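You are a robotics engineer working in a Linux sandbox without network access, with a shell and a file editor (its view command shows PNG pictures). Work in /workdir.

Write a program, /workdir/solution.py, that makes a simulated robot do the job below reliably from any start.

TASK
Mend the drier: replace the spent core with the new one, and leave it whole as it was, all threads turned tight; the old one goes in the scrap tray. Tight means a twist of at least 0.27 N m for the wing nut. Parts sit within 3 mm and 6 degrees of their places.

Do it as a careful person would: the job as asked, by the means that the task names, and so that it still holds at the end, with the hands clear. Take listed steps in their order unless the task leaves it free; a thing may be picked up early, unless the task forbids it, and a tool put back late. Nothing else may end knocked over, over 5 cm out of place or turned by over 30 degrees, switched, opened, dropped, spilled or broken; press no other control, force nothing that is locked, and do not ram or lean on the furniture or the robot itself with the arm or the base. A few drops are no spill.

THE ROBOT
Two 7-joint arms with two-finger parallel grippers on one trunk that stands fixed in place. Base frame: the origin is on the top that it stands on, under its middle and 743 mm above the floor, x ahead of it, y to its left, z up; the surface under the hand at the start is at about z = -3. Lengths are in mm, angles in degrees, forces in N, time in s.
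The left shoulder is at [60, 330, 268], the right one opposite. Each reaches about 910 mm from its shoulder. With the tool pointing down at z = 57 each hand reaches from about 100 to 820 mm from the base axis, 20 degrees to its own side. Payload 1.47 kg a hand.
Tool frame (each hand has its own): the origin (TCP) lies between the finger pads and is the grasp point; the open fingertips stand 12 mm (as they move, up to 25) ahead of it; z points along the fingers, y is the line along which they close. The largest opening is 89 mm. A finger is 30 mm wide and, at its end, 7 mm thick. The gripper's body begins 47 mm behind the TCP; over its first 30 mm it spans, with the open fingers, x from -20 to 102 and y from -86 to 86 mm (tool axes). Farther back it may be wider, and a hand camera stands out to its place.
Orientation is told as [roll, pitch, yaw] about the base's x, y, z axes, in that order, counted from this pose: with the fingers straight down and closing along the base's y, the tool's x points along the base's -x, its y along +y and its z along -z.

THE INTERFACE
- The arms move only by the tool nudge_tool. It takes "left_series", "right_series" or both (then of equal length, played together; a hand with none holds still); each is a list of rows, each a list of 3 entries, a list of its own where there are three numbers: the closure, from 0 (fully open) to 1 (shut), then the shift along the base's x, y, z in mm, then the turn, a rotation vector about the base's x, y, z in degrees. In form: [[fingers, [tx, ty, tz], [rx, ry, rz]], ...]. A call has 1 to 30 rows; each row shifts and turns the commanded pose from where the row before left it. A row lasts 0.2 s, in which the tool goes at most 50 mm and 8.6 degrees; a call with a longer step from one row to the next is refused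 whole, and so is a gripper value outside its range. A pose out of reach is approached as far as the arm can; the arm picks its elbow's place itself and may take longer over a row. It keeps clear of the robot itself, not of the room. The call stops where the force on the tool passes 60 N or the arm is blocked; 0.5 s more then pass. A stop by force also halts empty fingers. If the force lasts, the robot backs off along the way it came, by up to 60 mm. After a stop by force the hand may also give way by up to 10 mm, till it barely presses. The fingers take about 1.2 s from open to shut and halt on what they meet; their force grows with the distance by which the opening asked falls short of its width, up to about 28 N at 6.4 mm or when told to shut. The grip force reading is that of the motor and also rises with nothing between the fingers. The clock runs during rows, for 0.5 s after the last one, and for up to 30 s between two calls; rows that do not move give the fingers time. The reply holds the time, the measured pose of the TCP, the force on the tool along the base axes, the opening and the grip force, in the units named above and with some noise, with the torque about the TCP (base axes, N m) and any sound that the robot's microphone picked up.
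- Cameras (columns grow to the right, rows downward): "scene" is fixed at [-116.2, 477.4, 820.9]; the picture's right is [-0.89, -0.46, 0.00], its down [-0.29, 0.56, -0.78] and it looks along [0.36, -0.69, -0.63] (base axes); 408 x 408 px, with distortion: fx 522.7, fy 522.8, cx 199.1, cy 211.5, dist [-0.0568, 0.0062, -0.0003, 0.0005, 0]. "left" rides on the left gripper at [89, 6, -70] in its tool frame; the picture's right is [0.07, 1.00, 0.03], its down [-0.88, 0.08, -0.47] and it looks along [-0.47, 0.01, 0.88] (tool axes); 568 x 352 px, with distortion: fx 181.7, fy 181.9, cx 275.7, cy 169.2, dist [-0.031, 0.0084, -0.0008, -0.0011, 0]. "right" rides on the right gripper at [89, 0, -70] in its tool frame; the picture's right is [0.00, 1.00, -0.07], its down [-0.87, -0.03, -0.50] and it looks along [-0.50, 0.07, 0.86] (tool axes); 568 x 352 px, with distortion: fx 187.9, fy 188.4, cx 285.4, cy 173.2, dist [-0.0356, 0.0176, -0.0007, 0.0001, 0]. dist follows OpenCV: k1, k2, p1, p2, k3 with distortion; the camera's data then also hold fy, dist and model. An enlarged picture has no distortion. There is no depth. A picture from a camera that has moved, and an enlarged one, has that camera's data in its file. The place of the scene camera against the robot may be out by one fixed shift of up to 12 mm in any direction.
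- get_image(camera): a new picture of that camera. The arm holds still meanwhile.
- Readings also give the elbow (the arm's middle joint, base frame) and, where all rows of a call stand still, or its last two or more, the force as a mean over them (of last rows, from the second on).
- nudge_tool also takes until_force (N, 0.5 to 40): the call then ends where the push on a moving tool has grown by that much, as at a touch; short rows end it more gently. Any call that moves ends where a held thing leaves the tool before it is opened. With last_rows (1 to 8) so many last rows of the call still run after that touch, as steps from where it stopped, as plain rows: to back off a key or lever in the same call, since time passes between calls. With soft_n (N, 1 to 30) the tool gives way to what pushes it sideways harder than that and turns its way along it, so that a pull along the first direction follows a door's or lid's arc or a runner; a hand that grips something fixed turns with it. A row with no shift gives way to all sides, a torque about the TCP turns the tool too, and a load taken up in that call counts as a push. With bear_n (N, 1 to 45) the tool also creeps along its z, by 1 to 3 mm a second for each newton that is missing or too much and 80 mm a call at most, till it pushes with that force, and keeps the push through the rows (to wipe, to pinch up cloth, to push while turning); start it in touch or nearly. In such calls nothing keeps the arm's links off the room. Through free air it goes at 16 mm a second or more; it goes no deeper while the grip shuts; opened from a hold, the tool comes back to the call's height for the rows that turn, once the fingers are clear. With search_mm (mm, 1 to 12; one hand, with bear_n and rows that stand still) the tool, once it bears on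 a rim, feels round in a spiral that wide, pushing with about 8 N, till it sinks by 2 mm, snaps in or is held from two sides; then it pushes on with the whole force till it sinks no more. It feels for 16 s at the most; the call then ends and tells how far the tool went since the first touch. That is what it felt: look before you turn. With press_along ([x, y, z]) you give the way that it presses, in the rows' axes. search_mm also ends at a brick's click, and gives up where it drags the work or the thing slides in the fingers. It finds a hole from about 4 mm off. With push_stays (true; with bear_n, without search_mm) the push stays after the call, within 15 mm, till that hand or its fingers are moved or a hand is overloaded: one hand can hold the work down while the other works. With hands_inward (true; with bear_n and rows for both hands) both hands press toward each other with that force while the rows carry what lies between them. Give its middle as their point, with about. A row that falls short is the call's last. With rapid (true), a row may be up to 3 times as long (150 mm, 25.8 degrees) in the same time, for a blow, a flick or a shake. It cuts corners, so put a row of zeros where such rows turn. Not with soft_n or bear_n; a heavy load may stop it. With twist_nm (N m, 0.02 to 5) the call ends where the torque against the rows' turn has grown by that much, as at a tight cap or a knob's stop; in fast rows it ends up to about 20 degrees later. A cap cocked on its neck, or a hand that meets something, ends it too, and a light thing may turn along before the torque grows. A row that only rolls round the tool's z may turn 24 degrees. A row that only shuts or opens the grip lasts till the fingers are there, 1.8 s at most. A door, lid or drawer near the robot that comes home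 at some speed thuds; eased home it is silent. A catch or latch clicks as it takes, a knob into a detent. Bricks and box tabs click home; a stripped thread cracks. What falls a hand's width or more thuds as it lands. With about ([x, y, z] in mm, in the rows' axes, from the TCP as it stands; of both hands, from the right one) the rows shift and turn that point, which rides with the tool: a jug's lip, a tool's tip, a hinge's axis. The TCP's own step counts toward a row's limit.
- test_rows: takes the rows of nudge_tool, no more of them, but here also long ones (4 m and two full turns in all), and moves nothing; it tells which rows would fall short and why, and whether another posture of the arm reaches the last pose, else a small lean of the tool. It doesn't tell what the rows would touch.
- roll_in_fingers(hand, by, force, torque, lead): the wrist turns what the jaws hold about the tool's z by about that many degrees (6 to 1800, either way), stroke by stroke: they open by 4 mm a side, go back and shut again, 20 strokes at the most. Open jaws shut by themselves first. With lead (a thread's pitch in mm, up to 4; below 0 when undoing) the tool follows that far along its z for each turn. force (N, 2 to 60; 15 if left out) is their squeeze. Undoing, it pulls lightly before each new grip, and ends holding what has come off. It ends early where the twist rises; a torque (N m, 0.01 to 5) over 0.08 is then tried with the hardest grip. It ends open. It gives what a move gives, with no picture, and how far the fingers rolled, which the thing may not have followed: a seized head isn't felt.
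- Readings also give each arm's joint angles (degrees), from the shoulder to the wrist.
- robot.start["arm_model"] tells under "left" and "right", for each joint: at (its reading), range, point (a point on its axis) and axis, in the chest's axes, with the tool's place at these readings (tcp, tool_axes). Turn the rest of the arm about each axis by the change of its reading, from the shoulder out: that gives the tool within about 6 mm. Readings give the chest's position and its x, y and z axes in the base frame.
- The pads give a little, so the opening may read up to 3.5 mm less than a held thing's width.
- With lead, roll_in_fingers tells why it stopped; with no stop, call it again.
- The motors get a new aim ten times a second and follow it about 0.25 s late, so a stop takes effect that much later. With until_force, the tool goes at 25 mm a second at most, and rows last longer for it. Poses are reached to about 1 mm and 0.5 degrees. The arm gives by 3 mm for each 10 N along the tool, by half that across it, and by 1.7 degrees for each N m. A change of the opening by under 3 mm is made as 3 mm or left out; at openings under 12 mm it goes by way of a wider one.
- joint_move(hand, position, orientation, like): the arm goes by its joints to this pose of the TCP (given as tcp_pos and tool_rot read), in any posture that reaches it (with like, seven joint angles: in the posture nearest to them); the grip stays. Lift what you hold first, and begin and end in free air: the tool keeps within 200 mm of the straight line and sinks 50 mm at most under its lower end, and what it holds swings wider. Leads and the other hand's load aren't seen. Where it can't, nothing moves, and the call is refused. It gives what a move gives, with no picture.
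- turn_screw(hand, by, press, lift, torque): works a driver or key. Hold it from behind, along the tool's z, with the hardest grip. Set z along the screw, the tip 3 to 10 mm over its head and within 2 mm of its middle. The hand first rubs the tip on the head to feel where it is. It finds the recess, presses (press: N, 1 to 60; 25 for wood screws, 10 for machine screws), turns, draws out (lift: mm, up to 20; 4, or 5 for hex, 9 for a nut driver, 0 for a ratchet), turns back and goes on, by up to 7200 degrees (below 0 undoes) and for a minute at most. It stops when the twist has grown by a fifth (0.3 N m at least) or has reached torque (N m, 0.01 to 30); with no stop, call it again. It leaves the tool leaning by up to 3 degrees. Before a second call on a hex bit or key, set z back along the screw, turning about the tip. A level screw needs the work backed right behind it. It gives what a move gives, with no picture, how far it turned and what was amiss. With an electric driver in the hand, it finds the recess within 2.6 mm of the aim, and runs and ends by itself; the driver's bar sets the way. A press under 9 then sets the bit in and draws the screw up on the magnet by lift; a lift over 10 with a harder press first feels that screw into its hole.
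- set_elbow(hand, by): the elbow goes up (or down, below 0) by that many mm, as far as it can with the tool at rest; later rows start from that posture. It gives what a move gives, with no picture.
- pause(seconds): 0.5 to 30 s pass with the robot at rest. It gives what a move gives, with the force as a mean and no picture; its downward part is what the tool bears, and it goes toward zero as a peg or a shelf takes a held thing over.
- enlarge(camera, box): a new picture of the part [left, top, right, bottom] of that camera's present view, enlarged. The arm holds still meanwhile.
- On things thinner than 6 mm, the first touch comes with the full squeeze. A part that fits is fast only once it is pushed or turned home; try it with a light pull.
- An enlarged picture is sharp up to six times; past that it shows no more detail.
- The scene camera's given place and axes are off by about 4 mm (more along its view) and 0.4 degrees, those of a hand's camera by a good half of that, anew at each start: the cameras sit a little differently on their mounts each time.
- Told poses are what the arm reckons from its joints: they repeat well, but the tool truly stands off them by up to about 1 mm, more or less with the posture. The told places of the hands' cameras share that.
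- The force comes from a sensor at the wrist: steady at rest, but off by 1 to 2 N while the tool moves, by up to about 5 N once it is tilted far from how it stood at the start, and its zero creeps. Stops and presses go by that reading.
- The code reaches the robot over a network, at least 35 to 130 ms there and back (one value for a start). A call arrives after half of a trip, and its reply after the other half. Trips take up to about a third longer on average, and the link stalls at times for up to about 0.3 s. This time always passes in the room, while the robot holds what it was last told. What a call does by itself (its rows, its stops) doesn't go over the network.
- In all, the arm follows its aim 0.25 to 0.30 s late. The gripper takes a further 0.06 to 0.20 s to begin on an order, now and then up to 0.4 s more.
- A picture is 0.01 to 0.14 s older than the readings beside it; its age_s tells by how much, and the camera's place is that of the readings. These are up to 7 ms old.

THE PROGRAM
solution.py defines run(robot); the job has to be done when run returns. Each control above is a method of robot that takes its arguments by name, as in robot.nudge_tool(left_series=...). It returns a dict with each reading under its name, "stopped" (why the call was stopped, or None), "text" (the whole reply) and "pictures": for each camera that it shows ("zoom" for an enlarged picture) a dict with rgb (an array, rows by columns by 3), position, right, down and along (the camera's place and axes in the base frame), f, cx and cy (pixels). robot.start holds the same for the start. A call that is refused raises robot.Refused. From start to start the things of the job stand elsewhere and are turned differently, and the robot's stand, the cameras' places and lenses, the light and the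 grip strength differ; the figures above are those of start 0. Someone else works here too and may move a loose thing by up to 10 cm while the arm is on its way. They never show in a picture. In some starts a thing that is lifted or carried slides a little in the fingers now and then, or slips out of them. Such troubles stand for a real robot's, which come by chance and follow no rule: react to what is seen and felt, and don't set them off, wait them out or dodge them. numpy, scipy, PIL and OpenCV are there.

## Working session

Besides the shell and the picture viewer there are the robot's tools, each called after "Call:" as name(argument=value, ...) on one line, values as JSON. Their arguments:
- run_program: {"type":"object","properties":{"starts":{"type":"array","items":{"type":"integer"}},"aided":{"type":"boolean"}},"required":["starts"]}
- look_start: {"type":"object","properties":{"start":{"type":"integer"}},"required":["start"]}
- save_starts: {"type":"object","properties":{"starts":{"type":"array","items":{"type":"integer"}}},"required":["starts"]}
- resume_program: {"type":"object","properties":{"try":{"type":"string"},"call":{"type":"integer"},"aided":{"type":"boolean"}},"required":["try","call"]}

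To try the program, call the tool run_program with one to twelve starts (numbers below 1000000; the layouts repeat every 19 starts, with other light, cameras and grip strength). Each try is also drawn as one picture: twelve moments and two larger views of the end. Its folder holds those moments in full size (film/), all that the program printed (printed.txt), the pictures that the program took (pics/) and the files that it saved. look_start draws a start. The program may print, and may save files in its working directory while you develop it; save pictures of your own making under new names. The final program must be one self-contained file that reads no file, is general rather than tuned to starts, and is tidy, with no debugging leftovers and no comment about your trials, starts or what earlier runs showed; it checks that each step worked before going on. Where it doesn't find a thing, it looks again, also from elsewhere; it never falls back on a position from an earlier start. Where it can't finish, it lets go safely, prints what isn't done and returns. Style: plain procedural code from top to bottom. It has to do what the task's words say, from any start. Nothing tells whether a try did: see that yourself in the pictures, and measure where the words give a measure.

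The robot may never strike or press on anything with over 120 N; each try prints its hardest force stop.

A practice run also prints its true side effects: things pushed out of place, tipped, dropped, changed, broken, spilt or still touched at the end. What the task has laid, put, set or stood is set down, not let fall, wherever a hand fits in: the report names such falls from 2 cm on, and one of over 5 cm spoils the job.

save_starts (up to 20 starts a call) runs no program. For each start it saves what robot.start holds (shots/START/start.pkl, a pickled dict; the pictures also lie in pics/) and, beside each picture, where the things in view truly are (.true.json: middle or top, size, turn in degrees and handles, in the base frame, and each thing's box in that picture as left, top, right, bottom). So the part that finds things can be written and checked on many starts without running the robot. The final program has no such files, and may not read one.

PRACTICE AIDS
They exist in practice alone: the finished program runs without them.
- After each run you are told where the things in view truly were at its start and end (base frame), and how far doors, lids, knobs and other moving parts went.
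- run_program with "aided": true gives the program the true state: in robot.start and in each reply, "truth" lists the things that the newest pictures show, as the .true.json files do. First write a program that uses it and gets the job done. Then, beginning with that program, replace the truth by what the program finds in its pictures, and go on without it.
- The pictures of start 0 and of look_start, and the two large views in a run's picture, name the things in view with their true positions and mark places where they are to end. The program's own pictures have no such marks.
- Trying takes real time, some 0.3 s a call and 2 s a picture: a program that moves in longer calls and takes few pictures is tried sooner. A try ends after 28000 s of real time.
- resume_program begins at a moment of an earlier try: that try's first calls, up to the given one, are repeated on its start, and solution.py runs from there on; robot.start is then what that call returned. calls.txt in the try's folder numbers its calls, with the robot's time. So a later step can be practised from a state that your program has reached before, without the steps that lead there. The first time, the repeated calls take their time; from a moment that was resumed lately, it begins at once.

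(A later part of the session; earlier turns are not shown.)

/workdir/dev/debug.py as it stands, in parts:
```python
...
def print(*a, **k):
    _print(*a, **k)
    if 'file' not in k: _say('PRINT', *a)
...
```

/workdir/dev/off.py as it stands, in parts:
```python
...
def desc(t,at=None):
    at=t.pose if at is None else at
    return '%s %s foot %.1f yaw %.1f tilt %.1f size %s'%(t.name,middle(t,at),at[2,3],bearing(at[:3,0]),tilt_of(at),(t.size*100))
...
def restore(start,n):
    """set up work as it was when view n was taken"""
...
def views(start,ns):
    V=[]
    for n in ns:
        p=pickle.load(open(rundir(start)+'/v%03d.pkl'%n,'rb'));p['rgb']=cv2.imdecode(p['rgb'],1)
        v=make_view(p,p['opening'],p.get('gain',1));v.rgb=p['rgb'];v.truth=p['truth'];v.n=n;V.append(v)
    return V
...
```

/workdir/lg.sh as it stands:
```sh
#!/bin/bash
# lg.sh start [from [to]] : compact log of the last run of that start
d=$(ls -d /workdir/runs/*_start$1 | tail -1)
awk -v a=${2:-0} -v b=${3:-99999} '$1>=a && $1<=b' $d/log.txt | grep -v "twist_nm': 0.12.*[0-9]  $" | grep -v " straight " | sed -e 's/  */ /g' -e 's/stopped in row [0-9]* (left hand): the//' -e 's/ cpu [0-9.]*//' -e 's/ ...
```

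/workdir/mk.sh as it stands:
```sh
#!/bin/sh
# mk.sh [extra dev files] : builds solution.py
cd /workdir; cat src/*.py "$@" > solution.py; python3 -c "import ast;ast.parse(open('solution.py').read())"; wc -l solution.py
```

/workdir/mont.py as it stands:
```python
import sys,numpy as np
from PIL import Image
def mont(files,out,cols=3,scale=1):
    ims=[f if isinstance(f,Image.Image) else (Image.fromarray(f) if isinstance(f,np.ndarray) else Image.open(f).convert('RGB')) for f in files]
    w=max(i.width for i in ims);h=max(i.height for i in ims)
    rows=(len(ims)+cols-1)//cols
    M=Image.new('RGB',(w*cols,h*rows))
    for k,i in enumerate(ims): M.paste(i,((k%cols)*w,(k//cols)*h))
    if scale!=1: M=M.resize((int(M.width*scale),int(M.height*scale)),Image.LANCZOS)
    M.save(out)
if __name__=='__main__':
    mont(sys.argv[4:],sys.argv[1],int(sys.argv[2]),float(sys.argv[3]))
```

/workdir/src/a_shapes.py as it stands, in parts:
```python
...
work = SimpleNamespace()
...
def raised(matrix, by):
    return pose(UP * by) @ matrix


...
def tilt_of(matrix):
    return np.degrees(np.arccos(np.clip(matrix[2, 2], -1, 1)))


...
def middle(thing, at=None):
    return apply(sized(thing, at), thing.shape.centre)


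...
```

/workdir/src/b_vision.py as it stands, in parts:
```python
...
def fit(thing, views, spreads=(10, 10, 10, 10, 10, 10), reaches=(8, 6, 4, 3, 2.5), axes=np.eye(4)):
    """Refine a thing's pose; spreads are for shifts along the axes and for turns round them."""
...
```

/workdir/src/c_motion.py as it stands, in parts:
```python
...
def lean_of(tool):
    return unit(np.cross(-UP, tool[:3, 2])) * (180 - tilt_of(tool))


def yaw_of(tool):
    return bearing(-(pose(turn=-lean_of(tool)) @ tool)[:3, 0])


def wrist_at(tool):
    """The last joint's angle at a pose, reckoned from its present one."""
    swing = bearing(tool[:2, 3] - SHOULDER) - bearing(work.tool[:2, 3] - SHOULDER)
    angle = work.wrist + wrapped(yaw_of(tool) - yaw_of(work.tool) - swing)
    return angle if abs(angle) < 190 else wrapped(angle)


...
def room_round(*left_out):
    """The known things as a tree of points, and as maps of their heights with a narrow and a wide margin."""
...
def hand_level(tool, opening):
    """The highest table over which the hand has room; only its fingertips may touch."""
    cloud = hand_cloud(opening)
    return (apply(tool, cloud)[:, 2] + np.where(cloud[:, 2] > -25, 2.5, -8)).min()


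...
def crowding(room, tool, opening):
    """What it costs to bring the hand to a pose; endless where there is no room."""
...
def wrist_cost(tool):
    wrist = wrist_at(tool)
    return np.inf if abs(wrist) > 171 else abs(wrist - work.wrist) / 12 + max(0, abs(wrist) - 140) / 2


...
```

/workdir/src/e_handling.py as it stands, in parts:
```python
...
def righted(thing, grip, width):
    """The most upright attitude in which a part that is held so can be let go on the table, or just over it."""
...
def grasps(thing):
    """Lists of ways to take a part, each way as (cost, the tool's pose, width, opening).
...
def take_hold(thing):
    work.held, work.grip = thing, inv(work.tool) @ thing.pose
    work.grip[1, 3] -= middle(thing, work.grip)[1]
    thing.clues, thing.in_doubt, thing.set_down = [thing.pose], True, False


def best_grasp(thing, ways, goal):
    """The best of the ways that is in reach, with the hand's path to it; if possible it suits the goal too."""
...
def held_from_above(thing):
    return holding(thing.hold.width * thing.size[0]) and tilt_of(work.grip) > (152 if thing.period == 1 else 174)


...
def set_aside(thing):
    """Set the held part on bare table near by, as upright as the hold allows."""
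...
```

```bash
cd /workdir && W=190 ./lg.sh 5 | grep -n -E "PRINT|DROP" | head; W=190 ./lg.sh 5 | sed -n 40,60p; echo; W=190 ./lg.sh 20 | grep -n -E "PRINT|DROP|spring plate" | head -40
```

```text
34: 353.6 DROP ('shell', 1, 'across', 0.3) [392.6 17. 262.7]
35: 362.3 PRINT Mishap: the shell has slipped.
86: 906.0 PRINT Mishap: the hand cannot get at the shell.
93: 967.3 PRINT Mishap: the hand cannot get at the shell.
100:1026.2 PRINT Mishap: the hand cannot get at the shell.
107:1086.8 PRINT Mishap: the hand cannot get at the shell.
114:1146.3 PRINT Mishap: the hand cannot get at the shell.
121:1208.7 PRINT Mishap: the hand cannot get at the shell.
128:1269.3 PRINT Mishap: the hand cannot get at the shell.
135:1330.5 PRINT Mishap: the hand cannot get at the shell.
 432.3 identify -> 0.0 shell [380.6 -0.8 26.5] foot 26.5 yaw -50.0 tilt 90.0 | true [379, 3, 38] foot -50.0 yaw -64.0 tilt 80 v43-44 q 0.36 l 0.12 c253
 432.3 identify -> 0.0 shell [380.6 62.8 40.2] foot 40.2 yaw 40.0 tilt 90.0 | true [379, 3, 38] foot -50.0 yaw -64.0 tilt 80 v45-46 q 0.37 l 0.07 c253
 432.3 identify -> 0.0 shell [314.5 17.5 68.4] foot 68.4 yaw 50.0 tilt 90.0 | true [379, 3, 38] foot -50.0 yaw -64.0 tilt 80 v47-48 q 0.34 l 0.08 c253
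 432.3 identify -> 0.0 shell [351.6 33.7 26.5] foot 26.5 yaw 40.0 tilt 90.0 | true [379, 3, 38] foot -50.0 yaw -64.0 tilt 80 v49-50 q 0.38 l 0.10 c253
 432.3 hunt -> False shell [351.6 33.7 26.5] foot 26.5 yaw 40.0 tilt 90.0 | true [379, 3, 38] foot -50.0 yaw -64.0 tilt 80 v39-50 c253
 503.2 identify -> 0.0 shell [304.4 -31. 54.2] foot 54.2 yaw 110.0 tilt 90.0 | true [379, 3, 38] foot -50.0 yaw -64.0 tilt 80 v55-56 q 0.27 l 0.09 c268
 510.9 identify -> 0.0 shell [355.4 40. 26.5] foot 26.5 yaw 30.0 tilt 90.0 | true [379, 3, 38] foot -50.0 yaw -64.0 tilt 80 v57-58 q 0.35 l 0.09 c274
 518.6 identify -> 0.0 shell [276.6 -36.1 107.6] foot 32.9 yaw -106.2 tilt 0.2 | true [379, 3, 38] foot -50.0 yaw -64.0 tilt 80 v59-60 q 0.39 l 0.06 c280
 526.4 identify -> 0.0 shell [389. 56.2 39.3] foot 39.3 yaw 130.0 tilt 90.0 | true [379, 3, 38] foot -50.0 yaw -64.0 tilt 80 v61-62 q 0.27 l 0.04 c286
 526.4 identify -> 0.0 shell [304.4 -31. 54.2] foot 54.2 yaw 110.0 tilt 90.0 | true [379, 3, 38] foot -50.0 yaw -64.0 tilt 80 v55-56 q 0.45 l 0.11 c286
 526.4 identify -> 0.0 shell [355.4 40. 26.5] foot 26.5 yaw 30.0 tilt 90.0 | true [379, 3, 38] foot -50.0 yaw -64.0 tilt 80 v57-58 q 0.37 l 0.12 c286
 526.4 identify -> 0.0 shell [276.6 -36.1 107.6] foot 32.9 yaw -106.2 tilt 0.2 | true [379, 3, 38] foot -50.0 yaw -64.0 tilt 80 v59-60 q 0.35 l 0.07 c286
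 526.4 identify -> 0.0 shell [389. 56.2 39.3] foot 39.3 yaw 130.0 tilt 90.0 | true [379, 3, 38] foot -50.0 yaw -64.0 tilt 80 v61-62 q 0.22 l 0.06 c286
 526.4 hunt -> False shell [389. 56.2 39.3] foot 39.3 yaw 130.0 tilt 90.0 | true [379, 3, 38] foot -50.0 yaw -64.0 tilt 80 v51-62 c286
 599.5 identify -> 0.0 shell [304.6 -24.3 68.4] foot 68.4 yaw 100.0 tilt 90.0 | true [379, 3, 38] foot -50.0 yaw -64.0 tilt 80 v67-68 q 0.28 l 0.07 c301
 607.1 identify -> 0.0 shell [392.4 10.5 26.5] foot 26.5 yaw -60.0 tilt 90.0 | true [379, 3, 38] foot -50.0 yaw -64.0 tilt 80 v69-70 q 0.28 l 0.09 c307
 616.4 identify -> 0.0 shell [309.6 -58.5 68.4] foot 68.4 yaw 100.0 tilt 90.0 | true [379, 3, 38] foot -50.0 yaw -64.0 tilt 80 v71-72 q 0.33 l 0.05 c313
 624.3 identify -> 0.0 shell [276.6 -47.1 117.6] foot 42.9 yaw -96.2 tilt 0.2 | true [379, 3, 38] foot -50.0 yaw -64.0 tilt 80 v73-74 q 0.35 l 0.04 c319
 624.3 identify -> 0.0 shell [304.6 -24.3 68.4] foot 68.4 yaw 100.0 tilt 90.0 | true [379, 3, 38] foot -50.0 yaw -64.0 tilt 80 v67-68 q 0.47 l 0.13 c319
 624.3 identify -> 0.0 shell [392.4 10.5 26.5] foot 26.5 yaw -60.0 tilt 90.0 | true [379, 3, 38] foot -50.0 yaw -64.0 tilt 80 v69-70 q 0.52 l 0.13 c319
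 624.3 identify -> 0.0 shell [309.6 -58.5 68.4] foot 68.4 yaw 100.0 tilt 90.0 | true [379, 3, 38] foot -50.0 yaw -64.0 tilt 80 v71-72 q 0.43 l 0.10 c319

26: 359.9 DROP ('wing nut', 2, 'across', 0.05) [173.6 -17.9 220.4]
27: 368.8 PRINT Mishap: the wing nut has slipped.
52: 540.3 identify -> 0.28 spring plate [166.9 -75. 129.9] foot 114.4 yaw 95.8 tilt 0.4 | true [167, -75, 131] foot 114.0 yaw -84.0 tilt 0 v57-58 q 0.76 l 0.37 c319
53: 545.7 still_there -> True spring plate [166.9 -74.9 129.9] foot 114.4 yaw 95.9 tilt 0.4 | true [167, -75, 131] foot 114.0 yaw -84.0 tilt 0 v60-60 q 0.73 l 0.29 c324
54: 550.4 pick -> None spring plate [166.9 -74.9 129.9] foot 114.4 yaw 95.9 tilt 0.4 | true [167, -75, 131] foot 114.0 yaw -84.0 tilt 0 v59-60 c327
56: 557.4 look_in_hand -> True spring plate [475.5 160. 28.8] foot 13.4 yaw 99.8 tilt 0.3 | true [475, 159, 32] foot 16.0 yaw -83.0 tilt 0 v62-62 grip [-1. 0. 46.4] [0.2 -0.3] q 0.58 l 0.17 c33
58: 560.0 lower_onto -> None spring plate [475. 160. 13.6] foot -1.9 yaw 100.0 tilt 0.0 | true [475, 159, 32] foot 16.0 yaw -83.0 tilt 0 v61-62 c332
62: 581.9 identify -> 0.31 spring plate [475.2 159.1 13.5] foot -1.9 yaw 99.8 tilt 1.0 | true [476, 159, 14] foot -3.0 yaw -83.0 tilt 0 v66-67 q 0.73 l 0.43 c348
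79: 658.1 MOVED spring plate [[476.0, 159.0, 14.0]] [514.0, 95.0, 14.0] -86.0 0
80: 660.5 still_there -> False spring plate [475.2 159.1 13.5] foot -1.9 yaw 99.8 tilt 1.0 | true [514, 95, 14] foot -3.0 yaw -86.0 tilt 0 v82-82 q 0.00 l 0.00 c404
81: 660.5 PRINT Mishap: the spring plate is not where it was.
86: 702.9 identify -> 0.0 spring plate [475.2 159.1 13.7] foot -1.7 yaw 99.8 tilt 1.0 | true [514, 95, 14] foot -3.0 yaw -86.0 tilt 0 v92-93 q 0.06 l 0.02 c442
87: 702.9 identify -> 0.0 spring plate [475.2 159.1 13.7] foot -1.7 yaw 99.8 tilt 1.0 | true [514, 95, 14] foot -3.0 yaw -86.0 tilt 0 v92-93 q 0.09 l 0.03 c442
90: 756.7 identify -> 0.4 spring plate [513.7 95. 15. ] foot -0.5 yaw -0.5 tilt 0.0 | true [514, 95, 14] foot -3.0 yaw -86.0 tilt 0 v103-104 q 0.95 l 0.42 c471
91: 766.6 identify -> 0.34 spring plate [513.8 95.2 13.2] foot -2.3 yaw -0.5 tilt 0.1 | true [514, 95, 14] foot -3.0 yaw -86.0 tilt 0 v105-106 q 0.80 l 0.42 c477
92: 766.6 hunt -> True spring plate [513.8 95.2 13.2] foot -2.3 yaw -0.5 tilt 0.1 | true [514, 95, 14] foot -3.0 yaw -86.0 tilt 0 v99-106 c477
94: 773.9 still_there -> True spring plate [513.9 95.2 13.2] foot -2.3 yaw -0.5 tilt 0.1 | true [514, 95, 14] foot -3.0 yaw -86.0 tilt 0 v108-108 q 0.66 l 0.22 c482
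95: 779.0 pick -> None spring plate [513.9 95.2 13.2] foot -2.3 yaw -0.5 tilt 0.1 | true [514, 95, 14] foot -3.0 yaw -86.0 tilt 0 v107-108 c486
97: 782.2 DROP ('spring plate', 2, 'across', 0.4) [361.4 19.5 131. ]
98: 791.1 PRINT Mishap: the spring plate has slipped.
105: 887.0 identify -> 0.09 spring plate [167.4 -75.6 128.9] foot 113.5 yaw 96.7 tilt 1.0 | true [359, 43, 21] foot -17.0 yaw 110.0 tilt 118 v127-128 q 0.62 l 0.28 c554
106: 894.3 identify -> 0.0 spring plate [167.4 -75.6 128.9] foot 113.5 yaw 96.7 tilt 1.0 | true [359, 43, 21] foot -17.0 yaw 110.0 tilt 118 v129-130 q 0.39 l 0.18 c560
107: 894.3 identify -> 0.0 spring plate [167.4 -75.6 128.9] foot 113.5 yaw 96.7 tilt 1.0 | true [359, 43, 21] foot -17.0 yaw 110.0 tilt 118 v129-130 q 0.39 l 0.18 c560
108: 902.8 identify -> 0.0 spring plate [210. -10. 16.6] foot 3.2 yaw -70.0 tilt 30.0 | true [359, 43, 21] foot -17.0 yaw 110.0 tilt 118 v131-132 q 0.32 l 0.08 c566
109: 914.0 identify -> 0.0 spring plate [476. 58. 16.6] foot 3.2 yaw 100.0 tilt 30.0 | true [359, 43, 21] foot -17.0 yaw 110.0 tilt 118 v133-134 q 0.20 l 0.08 c573
110: 920.8 identify -> 0.0 spring plate [360. 42. 18.3] foot 25.8 yaw -100.0 tilt 119.0 | true [359, 43, 21] foot -17.0 yaw 110.0 tilt 118 v135-136 q 0.64 l 0.12 c579
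111: 920.8 identify -> 0.0 spring plate [167.3 -75.3 129.3] foot 113.8 yaw 96.2 tilt 0.0 | true [359, 43, 21] foot -17.0 yaw 110.0 tilt 118 v127-128 q 0.62 l 0.28 c579
112: 920.8 identify -> 0.0 spring plate [210. -10. 16.6] foot 3.2 yaw -70.0 tilt 30.0 | true [359, 43, 21] foot -17.0 yaw 110.0 tilt 118 v131-132 q 0.24 l 0.11 c579
113: 920.8 identify -> 0.0 spring plate [476. 58. 16.6] foot 3.2 yaw 100.0 tilt 30.0 | true [359, 43, 21] foot -17.0 yaw 110.0 tilt 118 v133-134 q 0.19 l 0.08 c579
114: 920.8 identify -> 0.0 spring plate [360. 42. 18.3] foot 25.8 yaw -100.0 tilt 119.0 | true [359, 43, 21] foot -17.0 yaw 110.0 tilt 118 v135-136 q 0.48 l 0.09 c579
115: 920.8 hunt -> False spring plate [360. 42. 18.3] foot 25.8 yaw -100.0 tilt 119.0 | true [359, 43, 21] foot -17.0 yaw 110.0 tilt 118 v123-136 c579
116: 990.2 identify -> 0.1 spring plate [164.9 -76. 128.5] foot 113.0 yaw 96.4 tilt 2.1 | true [359, 43, 21] foot -17.0 yaw 110.0 tilt 118 v141-142 q 0.63 l 0.28 c595
117: 996.9 identify -> 0.0 spring plate [164.9 -76. 128.5] foot 113.0 yaw 96.4 tilt 2.1 | true [359, 43, 21] foot -17.0 yaw 110.0 tilt 118 v143-144 q 0.34 l 0.18 c601
118: 996.9 identify -> 0.0 spring plate [164.9 -76. 128.5] foot 113.0 yaw 96.4 tilt 2.1 | true [359, 43, 21] foot -17.0 yaw 110.0 tilt 118 v143-144 q 0.41 l 0.20 c601
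119:1004.8 identify -> 0.0 spring plate [231.1 -127.6 21.6] foot 29.1 yaw 80.0 tilt 119.0 | true [359, 43, 21] foot -17.0 yaw 110.0 tilt 118 v145-146 q 0.26 l 0.08 c607
120:1011.2 identify -> 0.0 spring plate [284. -52. 18.3] foot 25.8 yaw -70.0 tilt 119.0 | true [359, 43, 21] foot -17.0 yaw 110.0 tilt 118 v147-148 q 0.28 l 0.08 c613
121:1018.4 identify -> 0.0 spring plate [128.9 -136.9 21.6] foot 29.1 yaw 110.0 tilt 119.0 | true [359, 43, 21] foot -17.0 yaw 110.0 tilt 118 v149-150 q 0.32 l 0.08 c619
122:1018.4 identify -> 0.0 spring plate [167.3 -75.3 129.3] foot 113.8 yaw 96.2 tilt 0.0 | true [359, 43, 21] foot -17.0 yaw 110.0 tilt 118 v141-142 q 0.67 l 0.28 c619
123:1018.4 identify -> 0.0 spring plate [231.1 -127.6 21.6] foot 29.1 yaw 80.0 tilt 119.0 | true [359, 43, 21] foot -17.0 yaw 110.0 tilt 118 v145-146 q 0.36 l 0.10 c619
124:1018.4 identify -> 0.0 spring plate [284. -52. 18.3] foot 25.8 yaw -70.0 tilt 119.0 | true [359, 43, 21] foot -17.0 yaw 110.0 tilt 118 v147-148 q 0.26 l 0.08 c619
```

```bash
cd /workdir; cat /tmp/g8a.txt; W=200 ./lg.sh 5 880 970; W=200 ./lg.sh 11 | grep -E "PRINT|DROP|pick ->|lower_onto|tool" | cut -c1-170 | sed -n 18,60p
```

```text
0 0.84 0.93 2.37 0.69 2.48 0.91 0.24 1.00 edge 4 3.0 [452.2]
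1 0.62 0.83 2.55 0.67 1.80 0.93 1.48 1.01 edge 6 6.0 [451.8]
2 0.84 0.81 4.84 0.77 0.81 0.95 1.86 1.01 edge -6 -7.0 [452.5]
3 0.63 0.71 -1.00 0.73 3.49 0.64 5.25 edge 6 7.0 [453.3]
4 0.66 0.67 5.42 0.59 3.43 0.85 0.38 0.98 edge 5 4.0 [435.9]
5 0.81 0.89 3.78 0.70 1.99 0.90 0.77 0.99 edge 4 4.0 [450.2]
6 0.84 0.86 3.02 0.69 6.48 0.91 1.45 1.00 edge -6 -6.0 [450.2]
7 0.75 0.75 3.14 0.68 3.34 0.85 1.73 1.01 edge 0 0.0 [460.]
8 0.57 0.69 3.15 0.61 4.65 0.68 2.91 1.00 edge -7 -7.0 [437.2]
9 0.77 0.69 6.94 0.69 0.76 0.90 2.95 1.00 edge 1 1.0 [451.6]
 880.4 identify -> 0.29 spring plate [276.1 -35. 124.9] foot 109.1 yaw 93.3 tilt 0.6 | true [277, -35, 127] foot 110.0 yaw -88.0 tilt 0 v105-106 q 0.74 l 0.40 c414
 894.0 identify -> 0.29 wing nut [417.4 86. 4. ] foot -8.9 yaw 103.8 tilt 0.2 | true [419, 86, 4] foot -9.0 yaw 104.0 tilt 0 v108-110 q 0.86 l 0.33 c424
 906.0 identify -> 0.3 wing nut [145.1 55.5 3.7] foot -9.2 yaw 60.2 tilt 0.2 | true [146, 54, 4] foot -9.0 yaw -120.0 tilt 0 v112-113 q 0.89 l 0.34 c433
 906.0 PRINT Mishap: the hand cannot get at the shell.
 917.1 identify -> 0.18 shell [376.5 2.3 38.7] foot 25.2 yaw -64.7 tilt 79.6 | true [379, 3, 38] foot -50.0 yaw -64.0 tilt 80 v114-115 q 0.71 l 0.26 c439
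 926.1 identify -> 0.27 scrap tray [304.5 214.3 8.9] foot -7.9 yaw 18.7 tilt 0.0 | true [304, 218, 9] foot -9.0 yaw -71.0 tilt 0 v116-117 q 0.72 l 0.37 c446
 935.3 identify -> 0.28 new core [120. -24.1 32.6] foot -9.8 yaw -2.5 tilt 0.7 | true [121, -25, 34] foot -9.0 yaw 81.0 tilt 0 v118-119 q 0.74 l 0.38 c454
 942.6 identify -> 0.26 spring plate [275.9 -34.4 124.1] foot 108.4 yaw 93.2 tilt 1.4 | true [277, -35, 127] foot 110.0 yaw -88.0 tilt 0 v120-121 q 0.66 l 0.39 c460
 955.4 identify -> 0.29 wing nut [417.4 85.7 3.3] foot -9.7 yaw 103.8 tilt 0.3 | true [419, 86, 4] foot -9.0 yaw 104.0 tilt 0 v123-125 q 0.87 l 0.33 c470
 967.3 identify -> 0.31 wing nut [144.8 55.5 3.3] foot -9.7 yaw 60.2 tilt 0.3 | true [146, 54, 4] foot -9.0 yaw -120.0 tilt 0 v127-128 q 0.90 l 0.35 c479
 967.3 PRINT Mishap: the hand cannot get at the shell.
 563.7 . {'until_force': 5} [381.4, -13.7, 19.5] -111.0 F [-0.2, -1.4, 0.4] Tz 0.01 w 45.1 the force on the tool changed by as much 
 563.7 lower_onto -> None spring plate [385. -5. 9.4] foot 16.2 yaw 119.2 tilt 119.0 | true [385, -4, 30] foot -3.0 yaw -8.0 tilt 120 v70-71 c346
 563.7 tool [381.4 -13.7 19.5] yaw -111 lean [37.9 -13.9] wrist 140 w 45.1
 597.8 pick -> None spring plate [385.6 -4.9 10.1] foot 16.7 yaw 120.3 tilt 118.0 | true [386, -4, 10] foot -23.0 yaw -9.0 tilt 118 v74-75 c368
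 597.8 tool [383. -11.7 20.3] yaw 71 lean [18.6 -6.7] wrist -38 w 45.1
 603.7 . {'until_force': 5} [382.6, -12.2, 20.2] 67.8 F [-0.3, -0.9, 0.0] Tz 0.0 w 45.1 the force on the tool changed by as much 
 603.7 lower_onto -> None spring plate [385. -5. 9.3] foot 16.2 yaw 115.7 tilt 119.0 | true [386, -4, 31] foot -1.0 yaw -13.0 tilt 119 v76-77 c373
 603.7 tool [382.6 -12.2 20.2] yaw 68 lean [17.9 -7.2] wrist -41 w 45.1
 628.2 PRINT Mishap: the spring plate is not where it was.
 718.6 pick -> None spring plate [380. -1.5 8.9] foot 16.1 yaw 111.3 tilt 120.9 | true [381, -2, 9] foot -26.0 yaw -12.0 tilt 118 v99-101 c457
 718.6 tool [377.3 -6. 20. ] yaw 62 lean [7.7 -5.9] wrist -63 w 44.4
 727.1 . {'until_force': 5} [379.8, -4.2, 20.3] -9.5 F [-0.1, -1.4, 0.7] Tz 0.03 w 44.4 the force on the tool changed by as much 
 727.1 lower_onto -> None spring plate [385. -5. 9.4] foot 16.2 yaw 40.1 tilt 119.0 | true [385, -5, 32] foot -3.0 yaw -85.0 tilt 116 v102-103 c462
 727.1 tool [379.8 -4.2 20.3] yaw -10 lean [-2.4 -11.5] wrist -132 w 44.4
 762.7 pick -> None spring plate [385.6 -4.2 10.1] foot 16.8 yaw 40.4 tilt 118.3 | true [386, -5, 10] foot -25.0 yaw -83.0 tilt 118 v106-107 c484
 762.7 tool [380.9 -3.9 20.4] yaw -11 lean [-1. -5.1] wrist -132 w 44.4
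 768.2 . {'until_force': 5} [381.0, -4.9, 20.7] -9.3 F [-0.6, -0.4, 0.5] Tz -0.01 w 44.4 the force on the tool changed by as much 
 768.2 lower_onto -> None spring plate [385. -5. 9.4] foot 16.2 yaw 41.3 tilt 119.0 | true [385, -5, 31] foot -4.0 yaw -81.0 tilt 119 v108-109 c489
 768.2 tool [381. -4.9 20.7] yaw -9 lean [-0.9 -4.1] wrist -131 w 44.4
 795.9 pick -> None spring plate [385.2 -5. 9. ] foot 15.5 yaw 41.4 tilt 117.6 | true [385, -5, 10] foot -25.0 yaw -82.0 tilt 118 v112-113 c506
 795.9 tool [380. -3.8 19.8] yaw -11 lean [-1.8 -4.9] wrist -132 w 44.4
 802.1 . {'until_force': 5} [381.9, -4.1, 20.1] -8.8 F [0.3, -0.9, 0.7] Tz 0.0 w 44.4 the force on the tool changed by as much 
 802.1 lower_onto -> None spring plate [385. -5. 9.4] foot 16.2 yaw 42.0 tilt 119.0 | true [387, -4, 32] foot -3.0 yaw -79.0 tilt 119 v114-115 c511
 802.1 tool [381.9 -4.1 20.1] yaw -9 lean [-0.5 -3.8] wrist -130 w 44.4
 831.2 pick -> None spring plate [386.2 -4.5 10. ] foot 16.7 yaw 43.2 tilt 118.1 | true [387, -5, 10] foot -25.0 yaw -80.0 tilt 118 v118-119 c528
 831.2 tool [381.1 -4.1 20.3] yaw -8 lean [-0.7 -4.8] wrist -127 w 44.4
 834.1 . {} [380.3, -3.8, 41.9] -9.8 F [-0.5, -0.2, -0.1] Tz -0.01 w 30.8 the held thing left the tool; the comman 
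 836.6 PRINT Mishap: the spring plate has slipped.
 840.2 . {'until_force': 5} [380.6, -4.1, 42.6] -9.8 F [-0.8, -0.4, 1.9] Tz 0.0 w 18.0 the force on the tool changed by as much 
 840.2 lower_onto -> None spring plate [385. -5. 9.4] foot 16.2 yaw 40.5 tilt 119.0 | true [390, -5, 7] foot -8.0 yaw -41.0 tilt 180 v120-120 c535
 840.2 tool [380.6 -4.1 42.6] yaw -10 lean [-0.6 -3.7] wrist -132 w 18.0
 930.1 pick -> None spring plate [390. -5.8 7.8] foot 22.0 yaw 18.5 tilt 179.9 | true [390, -6, 7] foot -8.0 yaw -42.0 tilt 180 v138-140 c603
 930.1 tool [388.3 -5.4 20.2] yaw -11 lean [-1.9 -9.8] wrist -143 w 44.9
 939.2 . {'until_force': 5} [478.2, 169.3, 18.3] 68.9 F [-0.2, -0.2, 1.3] Tz -0.12 w 44.9 the force on the tool changed by as much 
 939.2 lower_onto -> None spring plate [475. 160. 9.4] foot 16.2 yaw 119.0 tilt 119.0 | true [474, 159, 30] foot -4.0 yaw 19.0 tilt 119 v141-142 c608
 939.2 tool [478.2 169.3 18.3] yaw 69 lean [-47.7 17.8] wrist -156 w 44.9
 967.7 pick -> None spring plate [475.1 162.9 8.9] foot 15.5 yaw 120.4 tilt 117.7 | true [474, 160, 10] foot -25.0 yaw 17.0 tilt 118 v145-146 c628
 967.7 tool [475.5 163.5 19.7] yaw 71 lean [18.7 -6.3] wrist -60 w 44.4
 974.6 . {'until_force': 5} [475.2, 220.7, 19.8] 68.1 F [-0.4, -0.6, 0.5] Tz -0.03 w 44.4 the force on the tool changed by as much 
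 974.6 lower_onto -> None spring plate [475. 220. 9.3] foot 16.2 yaw 116.1 tilt 119.0 | true [474, 218, 31] foot -4.0 yaw 14.0 tilt 119 v147-148 c633
 974.6 tool [475.2 220.7 19.8] yaw 68 lean [19.5 -7.7] wrist -62 w 44.4
1059.1 pick -> None spring plate [475. 220.1 8.8] foot 15.2 yaw -42.4 tilt 117.1 | true [474, 218, 9] foot -26.0 yaw 13.0 tilt 118 v160-161 c678
1059.1 tool [475.6 221.1 19.1] yaw 68 lean [18.5 -7.3] wrist -60 w 44.4
```

```bash
cd /workdir && cat > dev/p1.py <<'E'
exec(open('/workdir/dev/off.py').read())
in_reach=lambda c:True
def show(s,n,name,fix=None):
    restore(s,n);t=getattr(work,name) if name!='nut' else work.nuts[0]
    if fix: fix(t)
    print(s,n,desc(t))
    t0=time.time()
    for k,ways in enumerate(grasps(t)):
        t1=time.time();b=best_grasp(t,ways,None)
        print('  tier',k,len(ways),'gen %.1f plan %.1f'%(t1-t0,time.time()-t1),end=' ');t0=time.time()
        if b:
            tool=b[1][-1];print('cost %.0f'%b[0],tool[:3,3],'yaw %.0f lean'%yaw_of(tool),lean_of(tool)[:2],'w %.1f open %.1f'%b[2:],'left tilt %.0f'%tilt_of(righted(t,inv(tool)@t.pose,b[2])),'grip',middle(t,inv(tool)@t.pose))
        else: print(None)
show('022_start5',128,'shell')
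def f(t): 
    V=views('022_start20',[135,136]);fit(t,V)
show('022_start20',136,'plate',f)
show('022_start11',75,'plate')
show('022_start11',107,'plate')
show('022_start11',140,'plate')
show('022_start11',146,'plate')
E
timeout 570 python3 dev/p1.py
```

```text
022_start5 128 shell [376.5   2.3  38.7] foot 25.2 yaw -64.7 tilt 79.6 size [98.6 98.6 98.6]
  tier 0 78 gen 0.1 plan 0.8 None
  tier 1 534 gen 1.0 plan 3.4 cost 692 [370.   -0.6  45.8] yaw 32 lean [-23.3   8.4] w 71.3 open 81.3 left tilt 8 grip [-9.   0.5  4.4]
022_start20 136 spring plate [359.8  42.3  22.8] foot 30.1 yaw -101.2 tilt 118.3 size [96.6 96.6 96.6]
  tier 0 694 gen 0.8 plan 3.9 None
  tier 1 5012 gen 5.9 plan 25.8 None
022_start11 75 spring plate [385.9  -4.9  10.1] foot 16.7 yaw 120.9 tilt 118.0 size [88.4 88.4 88.4]
  tier 0 699 gen 1.0 plan 1.2 cost 505 [383.8 -11.4  20.2] yaw 72 lean [19.  -6.2] w 45.3 open 63.3 left tilt 119 grip [-3.  -0.  11.8]
  tier 1 4989 gen 5.7 plan 1.3 cost 306 [382.4  -4.8  28.1] yaw -113 lean [-27.1 -16.3] w 45.0 open 55.0 left tilt 30 grip [ 7.  -4.5 16.3]
022_start11 107 spring plate [385.   -4.3  10.1] foot 16.8 yaw 39.8 tilt 118.3 size [88.4 88.4 88.4]
  tier 0 698 gen 0.7 plan 0.9 cost 491 [380.5  -3.4  20.7] yaw -11 lean [-1.  -4.9] w 45.4 open 63.4 left tilt 119 grip [-3.7 -0.  11. ]
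  tier 1 4955 gen 5.6 plan 1.5 cost 493 [381.2  -3.5  20.8] yaw -11 lean [-0. -0.] w 45.4 open 63.4 left tilt 119 grip [-3.9 -0.  10.6]
022_start11 140 spring plate [389.9  -5.9   7.8] foot 22.0 yaw 19.0 tilt 179.9 size [88.4 88.4 88.4]
  tier 0 756 gen 0.8 plan 1.5 cost 497 [388.5  -5.7  20.7] yaw -11 lean [-1.9 -9.8] w 45.4 open 63.4 left tilt 119 grip [ 0.8  0.  12.9]
  tier 1 5375 gen 6.0 plan 1.6 cost 497 [388.5  -5.7  20.7] yaw -11 lean [-1.9 -9.8] w 45.4 open 63.4 left tilt 119 grip [ 0.8  0.  12.9]
022_start11 146 spring plate [474.8 161.7   8.9] foot 15.5 yaw 120.6 tilt 117.7 size [88.4 88.4 88.4]
  tier 0 700 gen 0.7 plan 0.5 cost 495 [476.  165.4  19.5] yaw -109 lean [-0.  0.] w 45.2 open 63.2 left tilt 119 grip [-3.9 -0.  10.6]
  tier 1 4968 gen 5.8 plan 0.8 cost 303 [472.9 162.   24.8] yaw 76 lean [ 24.4 -22.5] w 45.4 open 55.4 left tilt 30 grip [ 7.6  2.3 13.9]
```

```bash
cd /workdir && cat > dev/p2.py <<'E'
exec(open('/workdir/dev/off.py').read())
in_reach=lambda c:True
let_go=lambda:None
def lower_onto(thing,goals,stops,exact):
    room, options = room_round(thing), []
    for cost, goal in goals:
        tool = goal @ inv(work.grip)
        tool = raised(tool, np.clip(work.table + 0.1 - hand_level(tool, work.opening + 14), 0, 14))
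        options.append((cost + crowding(room, tool, work.opening + 14) + wrist_cost(tool), goal, tool))
    c,thing.pose,tool=min(options,key=lambda o:o[0]);work.wrist=wrist_at(tool);work.tool=tool;work.held=None
    print('   laid cost %.0f'%c,desc(thing),'lean',lean_of(tool)[:2])
def show(s,n,name):
    restore(s,n);t=getattr(work,name)
    print(s,n,desc(t))
    for i in range(4):
        t0=time.time()
        b=next(filter(None,(best_grasp(t,w,None) for w in grasps(t))),None)
        if not b: print('  none');return
        tool=b[1][-1];print('  cost %.0f'%b[0],tool[:3,3],'yaw %.0f lean'%yaw_of(tool),lean_of(tool)[:2],'w %.1f open %.1f'%b[2:],'grip',middle(t,inv(tool)@t.pose),'cpu %.1f'%(time.time()-t0))
        work.wrist=wrist_at(tool);work.tool=tool;work.opening=b[2]-1;take_hold(t)
        if held_from_above(t): return
        set_aside(t)
        if tilt_of(t.pose)<21: return
show('022_start5',128,'shell')
for n in 75,107,140,146: show('022_start11',n,'plate')
E
timeout 570 python3 dev/p2.py
```

```text
022_start5 128 shell [376.5   2.3  38.7] foot 25.2 yaw -64.7 tilt 79.6 size [98.6 98.6 98.6]
  cost 692 [370.   -0.6  45.8] yaw 32 lean [-23.3   8.4] w 71.3 open 81.3 grip [-9.   0.5  4.4] cpu 4.8
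   laid cost 97 shell [490.  295.   69.4] foot -4.5 yaw -79.7 tilt 8.0 size [98.6 98.6 98.6] lean [-84.6  36. ]
022_start11 75 spring plate [385.9  -4.9  10.1] foot 16.7 yaw 120.9 tilt 118.0 size [88.4 88.4 88.4]
  cost 505 [383.8 -11.4  20.2] yaw 72 lean [19.  -6.2] w 45.3 open 63.3 grip [-3.  -0.  11.8] cpu 1.9
   laid cost 68 spring plate [475.  220.    9.3] foot 16.2 yaw 116.6 tilt 119.0 size [88.4 88.4 88.4] lean [17.7 -7. ]
  cost 160 [474.9 219.8  19.2] yaw -112 lean [-23.3   9.2] w 45.3 open 63.3 grip [4.4 0.  8.9] cpu 0.9
   laid cost 30 spring plate [475.  220.    7.8] foot -4.5 yaw 56.4 tilt 30.0 size [88.4 88.4 88.4] lean [-64.    1.7]
  cost 6 [474.7 207.7  29.1] yaw 60 lean [30.  -0.8] w 24.8 open 42.8 grip [ 0.   0.  24.6] cpu 0.3
022_start11 107 spring plate [385.   -4.3  10.1] foot 16.8 yaw 39.8 tilt 118.3 size [88.4 88.4 88.4]
  cost 491 [380.5  -3.4  20.7] yaw -11 lean [-1.  -4.9] w 45.4 open 63.4 grip [-3.7 -0.  11. ] cpu 1.6
   laid cost 66 spring plate [475.  220.    9.4] foot 16.2 yaw 81.3 tilt 119.0 size [88.4 88.4 88.4] lean [ 2.2 -3.7]
  cost 160 [474.8 219.9  19.3] yaw -149 lean [-12.7  21.5] w 45.4 open 63.4 grip [ 4.4 -0.   8.8] cpu 0.9
   laid cost 27 spring plate [475.  220.    7.8] foot -4.5 yaw 36.3 tilt 30.0 size [88.4 88.4 88.4] lean [-60.4  21.3]
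  cost 4 [470.9 208.4  29.1] yaw 70 lean [ 28.3 -10. ] w 24.8 open 42.8 grip [-0.  -0.  24.6] cpu 0.3
022_start11 140 spring plate [389.9  -5.9   7.8] foot 22.0 yaw 19.0 tilt 179.9 size [88.4 88.4 88.4]
  cost 497 [388.5  -5.7  20.7] yaw -11 lean [-1.9 -9.8] w 45.4 open 63.4 grip [ 0.8  0.  12.9] cpu 2.1
   laid cost 80 spring plate [475.  220.    9.4] foot 16.2 yaw 120.3 tilt 119.0 size [88.4 88.4 88.4] lean [-47.9  17.3]
  cost 151 [475.1 220.2  19.3] yaw 70 lean [23.5 -8.5] w 45.4 open 63.4 grip [ 4.4 -0.   8.8] cpu 0.9
   laid cost 9 spring plate [475.  220.    7.8] foot -4.5 yaw -143.7 tilt 30.0 size [88.4 88.4 88.4] lean [-60.2  21.7]
  cost 4 [470.8 208.4  29.1] yaw 70 lean [ 28.2 -10.2] w 24.8 open 42.8 grip [ 0.   0.  24.6] cpu 0.3
022_start11 146 spring plate [474.8 161.7   8.9] foot 15.5 yaw 120.6 tilt 117.7 size [88.4 88.4 88.4]
  cost 206 [475.1 162.7  19. ] yaw 71 lean [19.  -6.3] w 45.2 open 63.2 grip [ 4.4 -0.   9.1] cpu 1.0
   laid cost 11 spring plate [475.  160.    7.8] foot -4.5 yaw -143.6 tilt 30.0 size [88.4 88.4 88.4] lean [-62.9  25.1]
  cost 111 [469.7 151.7  33.9] yaw -91 lean [ 15.8 -11.1] w 24.8 open 42.8 grip [ 0.8 -0.  27.8] cpu 1.0
```

```bash
cd /workdir && cp -r src old/src_v6 && ./mk.sh dev/debug.py && df -h /workdir | tail -1 && du -sh runs
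```

```text
1833 solution.py
/dev/vda        252G  8.1G   74G  10% /
6.6G	runs
```

Call:
run_program(starts=[316,317,318,319,320,321,322,323,324,325,326,327], aided=true)

```text
start 316: the program ran to its end; ended at 953 s after 598 calls; force stops 0; side effects: none; picture: runs/023_start316/film.png
truly, at the start (base frame, mm): new core middle [445.0, 14.0, 36.0], turned 29.0 degrees; drier shell middle [325.0, 8.0, 104.0], turned -86.0 degrees; wing nut middle [321.0, 66.0, 158.0], turned -86.0 degrees; wing nut middle [329.0, -50.0, 159.0], turned -78.0 degrees; scrap tray top [445.0, 299.0, 0.0], turned -63.0 degrees; leaflet middle [534.0, -286.0, 123.0], turned -107.0 degrees
truly, at the end (base frame, mm): drier shell middle [326.0, 7.0, 104.0], turned -86.0 degrees; wing nut middle [321.0, 66.0, 158.0], turned 135.0 degrees; wing nut middle [329.0, -50.0, 158.0], turned -71.0 degrees; spent core middle [447.0, 301.0, 40.0], turned -80.0 degrees
The drier is mended.

start 317: the program ran to its end; ended at 979 s after 638 calls; force stops 0; side effects: none; picture: runs/023_start317/film.png
truly, at the start (base frame, mm): new core middle [147.0, -220.0, 32.0], turned -79.0 degrees; drier shell middle [282.0, -25.0, 100.0], turned -94.0 degrees; wing nut middle [285.0, 32.0, 154.0], turned -94.0 degrees; wing nut middle [278.0, -83.0, 154.0], turned -94.0 degrees; scrap tray top [444.0, 176.0, -3.0], turned -100.0 degrees; scrap tray middle [444.0, 176.0, 9.0], turned -100.0 degrees; leaflet middle [502.0, -418.0, 131.0], turned -106.0 degrees
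truly, at the end (base frame, mm): drier shell middle [282.0, -26.0, 100.0], turned -94.0 degrees; wing nut middle [285.0, 32.0, 154.0], turned -151.0 degrees; wing nut middle [278.0, -83.0, 154.0], turned -11.0 degrees; spent core middle [444.0, 174.0, 36.0], turned -80.0 degrees; scrap tray top [444.0, 176.0, -3.0], turned -100.0 degrees
The drier is mended.

start 318: the program ran to its end; ended at 1669 s after 1298 calls; force stops 0; side effects: none; picture: runs/023_start318/film.png
truly, at the start (base frame, mm): new core middle [100.0, -42.0, 38.0], turned 151.0 degrees; drier shell middle [254.0, -97.0, 108.0], turned -92.0 degrees; wing nut middle [256.0, -37.0, 164.0], turned -92.0 degrees; wing nut middle [252.0, -156.0, 165.0], turned -69.0 degrees; scrap tray top [262.0, 138.0, 1.0], turned -106.0 degrees; leaflet middle [420.0, -275.0, 131.0], turned -93.0 degrees; scrap tray middle [262.0, 138.0, 14.0], turned -106.0 degrees
truly, at the end (base frame, mm): new core middle [100.0, -42.0, 38.0], turned 151.0 degrees; spring plate middle [269.0, 115.0, 17.0], turned -84.0 degrees; drier shell middle [494.0, 221.0, 67.0], turned -80.0 degrees; wing nut middle [160.0, 26.0, 9.0], turned -120.0 degrees; wing nut middle [431.0, 70.0, 9.0], turned -120.0 degrees; spent core middle [243.0, 174.0, 26.0], turned 148.0 degrees; scrap tray top [262.0, 140.0, 1.0], turned -106.0 degrees; scrap tray middle [262.0, 140.0, 14.0], turned -106.0 degrees
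Mishap: the spent core does not go into its place.
Mishap: the spent core does not go into its place.
Mishap: the spent core does not go into its place.
Mishap: the spent core does not go into its place.
Mishap: the spent core does not go into its place.
Mishap: the spent core does not go into its place.
Mishap: the spent core does not go into its place.
Mishap: the spent core does not go into its place.
Mishap: the spent core does not go into its place.
Mishap: the spent core does not go into its place.
Mishap: the spent core does not go into its place.
Mishap: the spent core does not go into its place.
Mishap: the spent core does not go into its place.
Mishap: the spent core does not go into its place.
Mishap: the spent core does not go into its place.
Stopped: the job does not get on. Not done: put the spent core in the scrap tray; put the new core in its place; put the spring plate in its place; put the shell in its place; put a wing nut on; tighten a wing nut; put a wing nut on; tighten a wing nut.

start 319: the program ran to its end; ended at 954 s after 608 calls; force stops 0; side effects: none; picture: runs/023_start319/film.png
truly, at the start (base frame, mm): new core middle [253.0, -313.0, 40.0], turned -24.0 degrees; drier shell middle [333.0, -104.0, 113.0], turned -85.0 degrees; wing nut middle [328.0, -43.0, 173.0], turned 106.0 degrees; wing nut middle [339.0, -166.0, 171.0], turned -85.0 degrees; scrap tray top [421.0, 125.0, 1.0], turned -99.0 degrees; scrap tray middle [421.0, 125.0, 14.0], turned -99.0 degrees; leaflet middle [522.0, -329.0, 121.0], turned -93.0 degrees
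truly, at the end (base frame, mm): drier shell middle [334.0, -105.0, 113.0], turned -85.0 degrees; wing nut middle [328.0, -43.0, 171.0], turned 19.0 degrees; wing nut middle [339.0, -166.0, 171.0], turned -4.0 degrees; spent core middle [421.0, 130.0, 44.0], turned -80.0 degrees; scrap tray middle [421.0, 125.0, 14.0], turned -99.0 degrees
The drier is mended.

start 320: the program ran to its end; ended at 921 s after 614 calls; force stops 0; side effects: none; picture: runs/023_start320/film.png
truly, at the start (base frame, mm): new core middle [259.0, -305.0, 35.0], turned -72.0 degrees; drier shell middle [275.0, -93.0, 108.0], turned -91.0 degrees; wing nut middle [277.0, -31.0, 168.0], turned -133.0 degrees; wing nut middle [274.0, -154.0, 165.0], turned -91.0 degrees; scrap tray top [334.0, 187.0, -3.0], turned -95.0 degrees; leaflet middle [533.0, -299.0, 130.0], turned -97.0 degrees
truly, at the end (base frame, mm): drier shell middle [276.0, -93.0, 108.0], turned -91.0 degrees; wing nut middle [277.0, -31.0, 165.0], turned 75.0 degrees; wing nut middle [274.0, -154.0, 165.0], turned 34.0 degrees; spent core middle [335.0, 189.0, 39.0], turned -80.0 degrees; scrap tray top [336.0, 187.0, -3.0], turned -95.0 degrees
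The drier is mended.

start 321: the program ran to its end; ended at 1020 s after 635 calls; force stops 0; side effects: none; picture: runs/023_start321/film.png
truly, at the start (base frame, mm): new core middle [393.0, -138.0, 38.0], turned 68.0 degrees; drier shell middle [216.0, -118.0, 109.0], turned -85.0 degrees; wing nut middle [211.0, -58.0, 168.0], turned 124.0 degrees; wing nut middle [221.0, -179.0, 165.0], turned -85.0 degrees; scrap tray top [367.0, 108.0, 0.0], turned -59.0 degrees; scrap tray middle [367.0, 108.0, 14.0], turned -59.0 degrees; leaflet middle [541.0, -433.0, 124.0], turned -89.0 degrees
truly, at the end (base frame, mm): drier shell middle [217.0, -119.0, 109.0], turned -85.0 degrees; wing nut middle [211.0, -58.0, 165.0], turned -8.0 degrees; wing nut middle [221.0, -179.0, 165.0], turned 156.0 degrees; spent core middle [370.0, 110.0, 42.0], turned -81.0 degrees; scrap tray top [367.0, 108.0, 0.0], turned -59.0 degrees
The drier is mended.

start 322: the program ran to its end; ended at 1048 s after 701 calls; force stops 0; side effects: none; picture: runs/023_start322/film.png
truly, at the start (base frame, mm): new core middle [458.0, -107.0, 31.0], turned 72.0 degrees; drier shell middle [305.0, -125.0, 102.0], turned -94.0 degrees; wing nut middle [309.0, -65.0, 158.0], turned 148.0 degrees; wing nut middle [300.0, -184.0, 157.0], turned -94.0 degrees; scrap tray top [223.0, 170.0, -6.0], turned -104.0 degrees; scrap tray middle [223.0, 170.0, 7.0], turned -104.0 degrees
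truly, at the end (base frame, mm): drier shell middle [305.0, -125.0, 102.0], turned -94.0 degrees; wing nut middle [309.0, -65.0, 157.0], turned -56.0 degrees; wing nut middle [300.0, -184.0, 157.0], turned -70.0 degrees; spent core middle [223.0, 169.0, 35.0], turned -81.0 degrees; scrap tray top [223.0, 170.0, -6.0], turned -104.0 degrees; leaflet middle [463.0, -528.0, 131.0], turned -108.0 degrees
Mishap: the spring plate is not where it was.
The drier is mended.

start 323: the program ran to its end; ended at 969 s after 669 calls; force stops 0; side effects: none; picture: runs/023_start323/film.png
truly, at the start (base frame, mm): new core middle [240.0, -201.0, 40.0], turned 95.0 degrees; drier shell middle [255.0, -23.0, 113.0], turned -87.0 degrees; wing nut middle [252.0, 40.0, 174.0], turned -100.0 degrees; wing nut middle [259.0, -85.0, 173.0], turned -148.0 degrees; scrap tray top [348.0, 160.0, 1.0], turned -83.0 degrees; leaflet middle [592.0, -225.0, 129.0], turned -90.0 degrees; scrap tray middle [348.0, 160.0, 14.0], turned -83.0 degrees
truly, at the end (base frame, mm): drier shell middle [255.0, -23.0, 113.0], turned -87.0 degrees; wing nut middle [252.0, 40.0, 172.0], turned 114.0 degrees; wing nut middle [259.0, -85.0, 172.0], turned -102.0 degrees; spent core middle [349.0, 160.0, 44.0], turned -80.0 degrees; scrap tray middle [348.0, 160.0, 14.0], turned -83.0 degrees
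The drier is mended.

start 324: the program ran to its end; ended at 1043 s after 650 calls; force stops 0; side effects: none; picture: runs/023_start324/film.png
truly, at the start (base frame, mm): new core middle [63.0, -168.0, 39.0], turned -174.0 degrees; drier shell middle [167.0, -75.0, 110.0], turned -84.0 degrees; wing nut middle [161.0, -15.0, 167.0], turned -84.0 degrees; wing nut middle [173.0, -135.0, 167.0], turned -84.0 degrees; scrap tray top [312.0, 83.0, 1.0], turned -92.0 degrees; leaflet middle [433.0, -306.0, 126.0], turned -80.0 degrees; scrap tray middle [312.0, 83.0, 15.0], turned -92.0 degrees
truly, at the end (base frame, mm): drier shell middle [167.0, -76.0, 110.0], turned -84.0 degrees; wing nut middle [161.0, -15.0, 167.0], turned 12.0 degrees; wing nut middle [173.0, -135.0, 167.0], turned -4.0 degrees; spent core middle [312.0, 81.0, 43.0], turned -80.0 degrees; scrap tray top [312.0, 83.0, 1.0], turned -92.0 degrees; leaflet middle [433.0, -306.0, 126.0], turned -80.0 degrees
The drier is mended.

start 325: the program ran to its end; ended at 1342 s after 927 calls; force stops 0; side effects: none; picture: runs/023_start325/film.png
truly, at the start (base frame, mm): new core middle [382.0, -66.0, 36.0], turned 81.0 degrees; drier shell middle [266.0, -28.0, 109.0], turned -97.0 degrees; wing nut middle [273.0, 33.0, 166.0], turned -97.0 degrees; wing nut middle [259.0, -89.0, 166.0], turned -97.0 degrees; scrap tray top [356.0, 223.0, -2.0], turned -102.0 degrees; scrap tray middle [356.0, 223.0, 11.0], turned -102.0 degrees
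truly, at the end (base frame, mm): drier shell middle [267.0, -28.0, 109.0], turned -97.0 degrees; wing nut middle [273.0, 33.0, 167.0], turned 106.0 degrees; wing nut middle [259.0, -89.0, 166.0], turned -80.0 degrees; leaflet middle [436.0, -455.0, 123.0], turned -81.0 degrees
Mishap: the wing nut has slipped.
Mishap: the wing nut has slipped.
The drier is mended.

start 326: the program ran to its end; ended at 1126 s after 739 calls; force stops 0; side effects: none; picture: runs/023_start326/film.png
truly, at the start (base frame, mm): new core middle [333.0, -217.0, 39.0], turned -5.0 degrees; drier shell middle [347.0, -80.0, 110.0], turned -83.0 degrees; wing nut middle [340.0, -21.0, 167.0], turned -65.0 degrees; wing nut middle [354.0, -140.0, 166.0], turned -83.0 degrees; scrap tray top [431.0, 183.0, 2.0], turned -74.0 degrees; scrap tray middle [431.0, 183.0, 15.0], turned -74.0 degrees
truly, at the end (base frame, mm): drier shell middle [347.0, -81.0, 110.0], turned -83.0 degrees; wing nut middle [340.0, -21.0, 166.0], turned 169.0 degrees; wing nut middle [354.0, -140.0, 166.0], turned -17.0 degrees; spent core middle [431.0, 185.0, 43.0], turned -83.0 degrees; scrap tray top [431.0, 183.0, 2.0], turned -74.0 degrees
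Mishap: the fingers have missed the wing nut.
The drier is mended.

start 327: the program ran to its end; ended at 908 s after 616 calls; force stops 0; side effects: none; picture: runs/023_start327/film.png
truly, at the start (base frame, mm): new core middle [450.0, 45.0, 33.0], turned 167.0 degrees; drier shell middle [335.0, -53.0, 103.0], turned -86.0 degrees; wing nut middle [331.0, 7.0, 160.0], turned 7.0 degrees; wing nut middle [340.0, -113.0, 160.0], turned -86.0 degrees; scrap tray top [228.0, 129.0, -5.0], turned -40.0 degrees; scrap tray middle [228.0, 129.0, 9.0], turned -40.0 degrees; leaflet middle [564.0, -341.0, 122.0], turned -96.0 degrees
truly, at the end (base frame, mm): drier shell middle [335.0, -53.0, 103.0], turned -86.0 degrees; wing nut middle [331.0, 7.0, 160.0], turned 125.0 degrees; wing nut middle [340.0, -113.0, 160.0], turned 91.0 degrees; spent core middle [227.0, 130.0, 37.0], turned -80.0 degrees; scrap tray top [228.0, 129.0, -5.0], turned -40.0 degrees; scrap tray middle [228.0, 129.0, 10.0], turned -40.0 degrees
The drier is mended.
```

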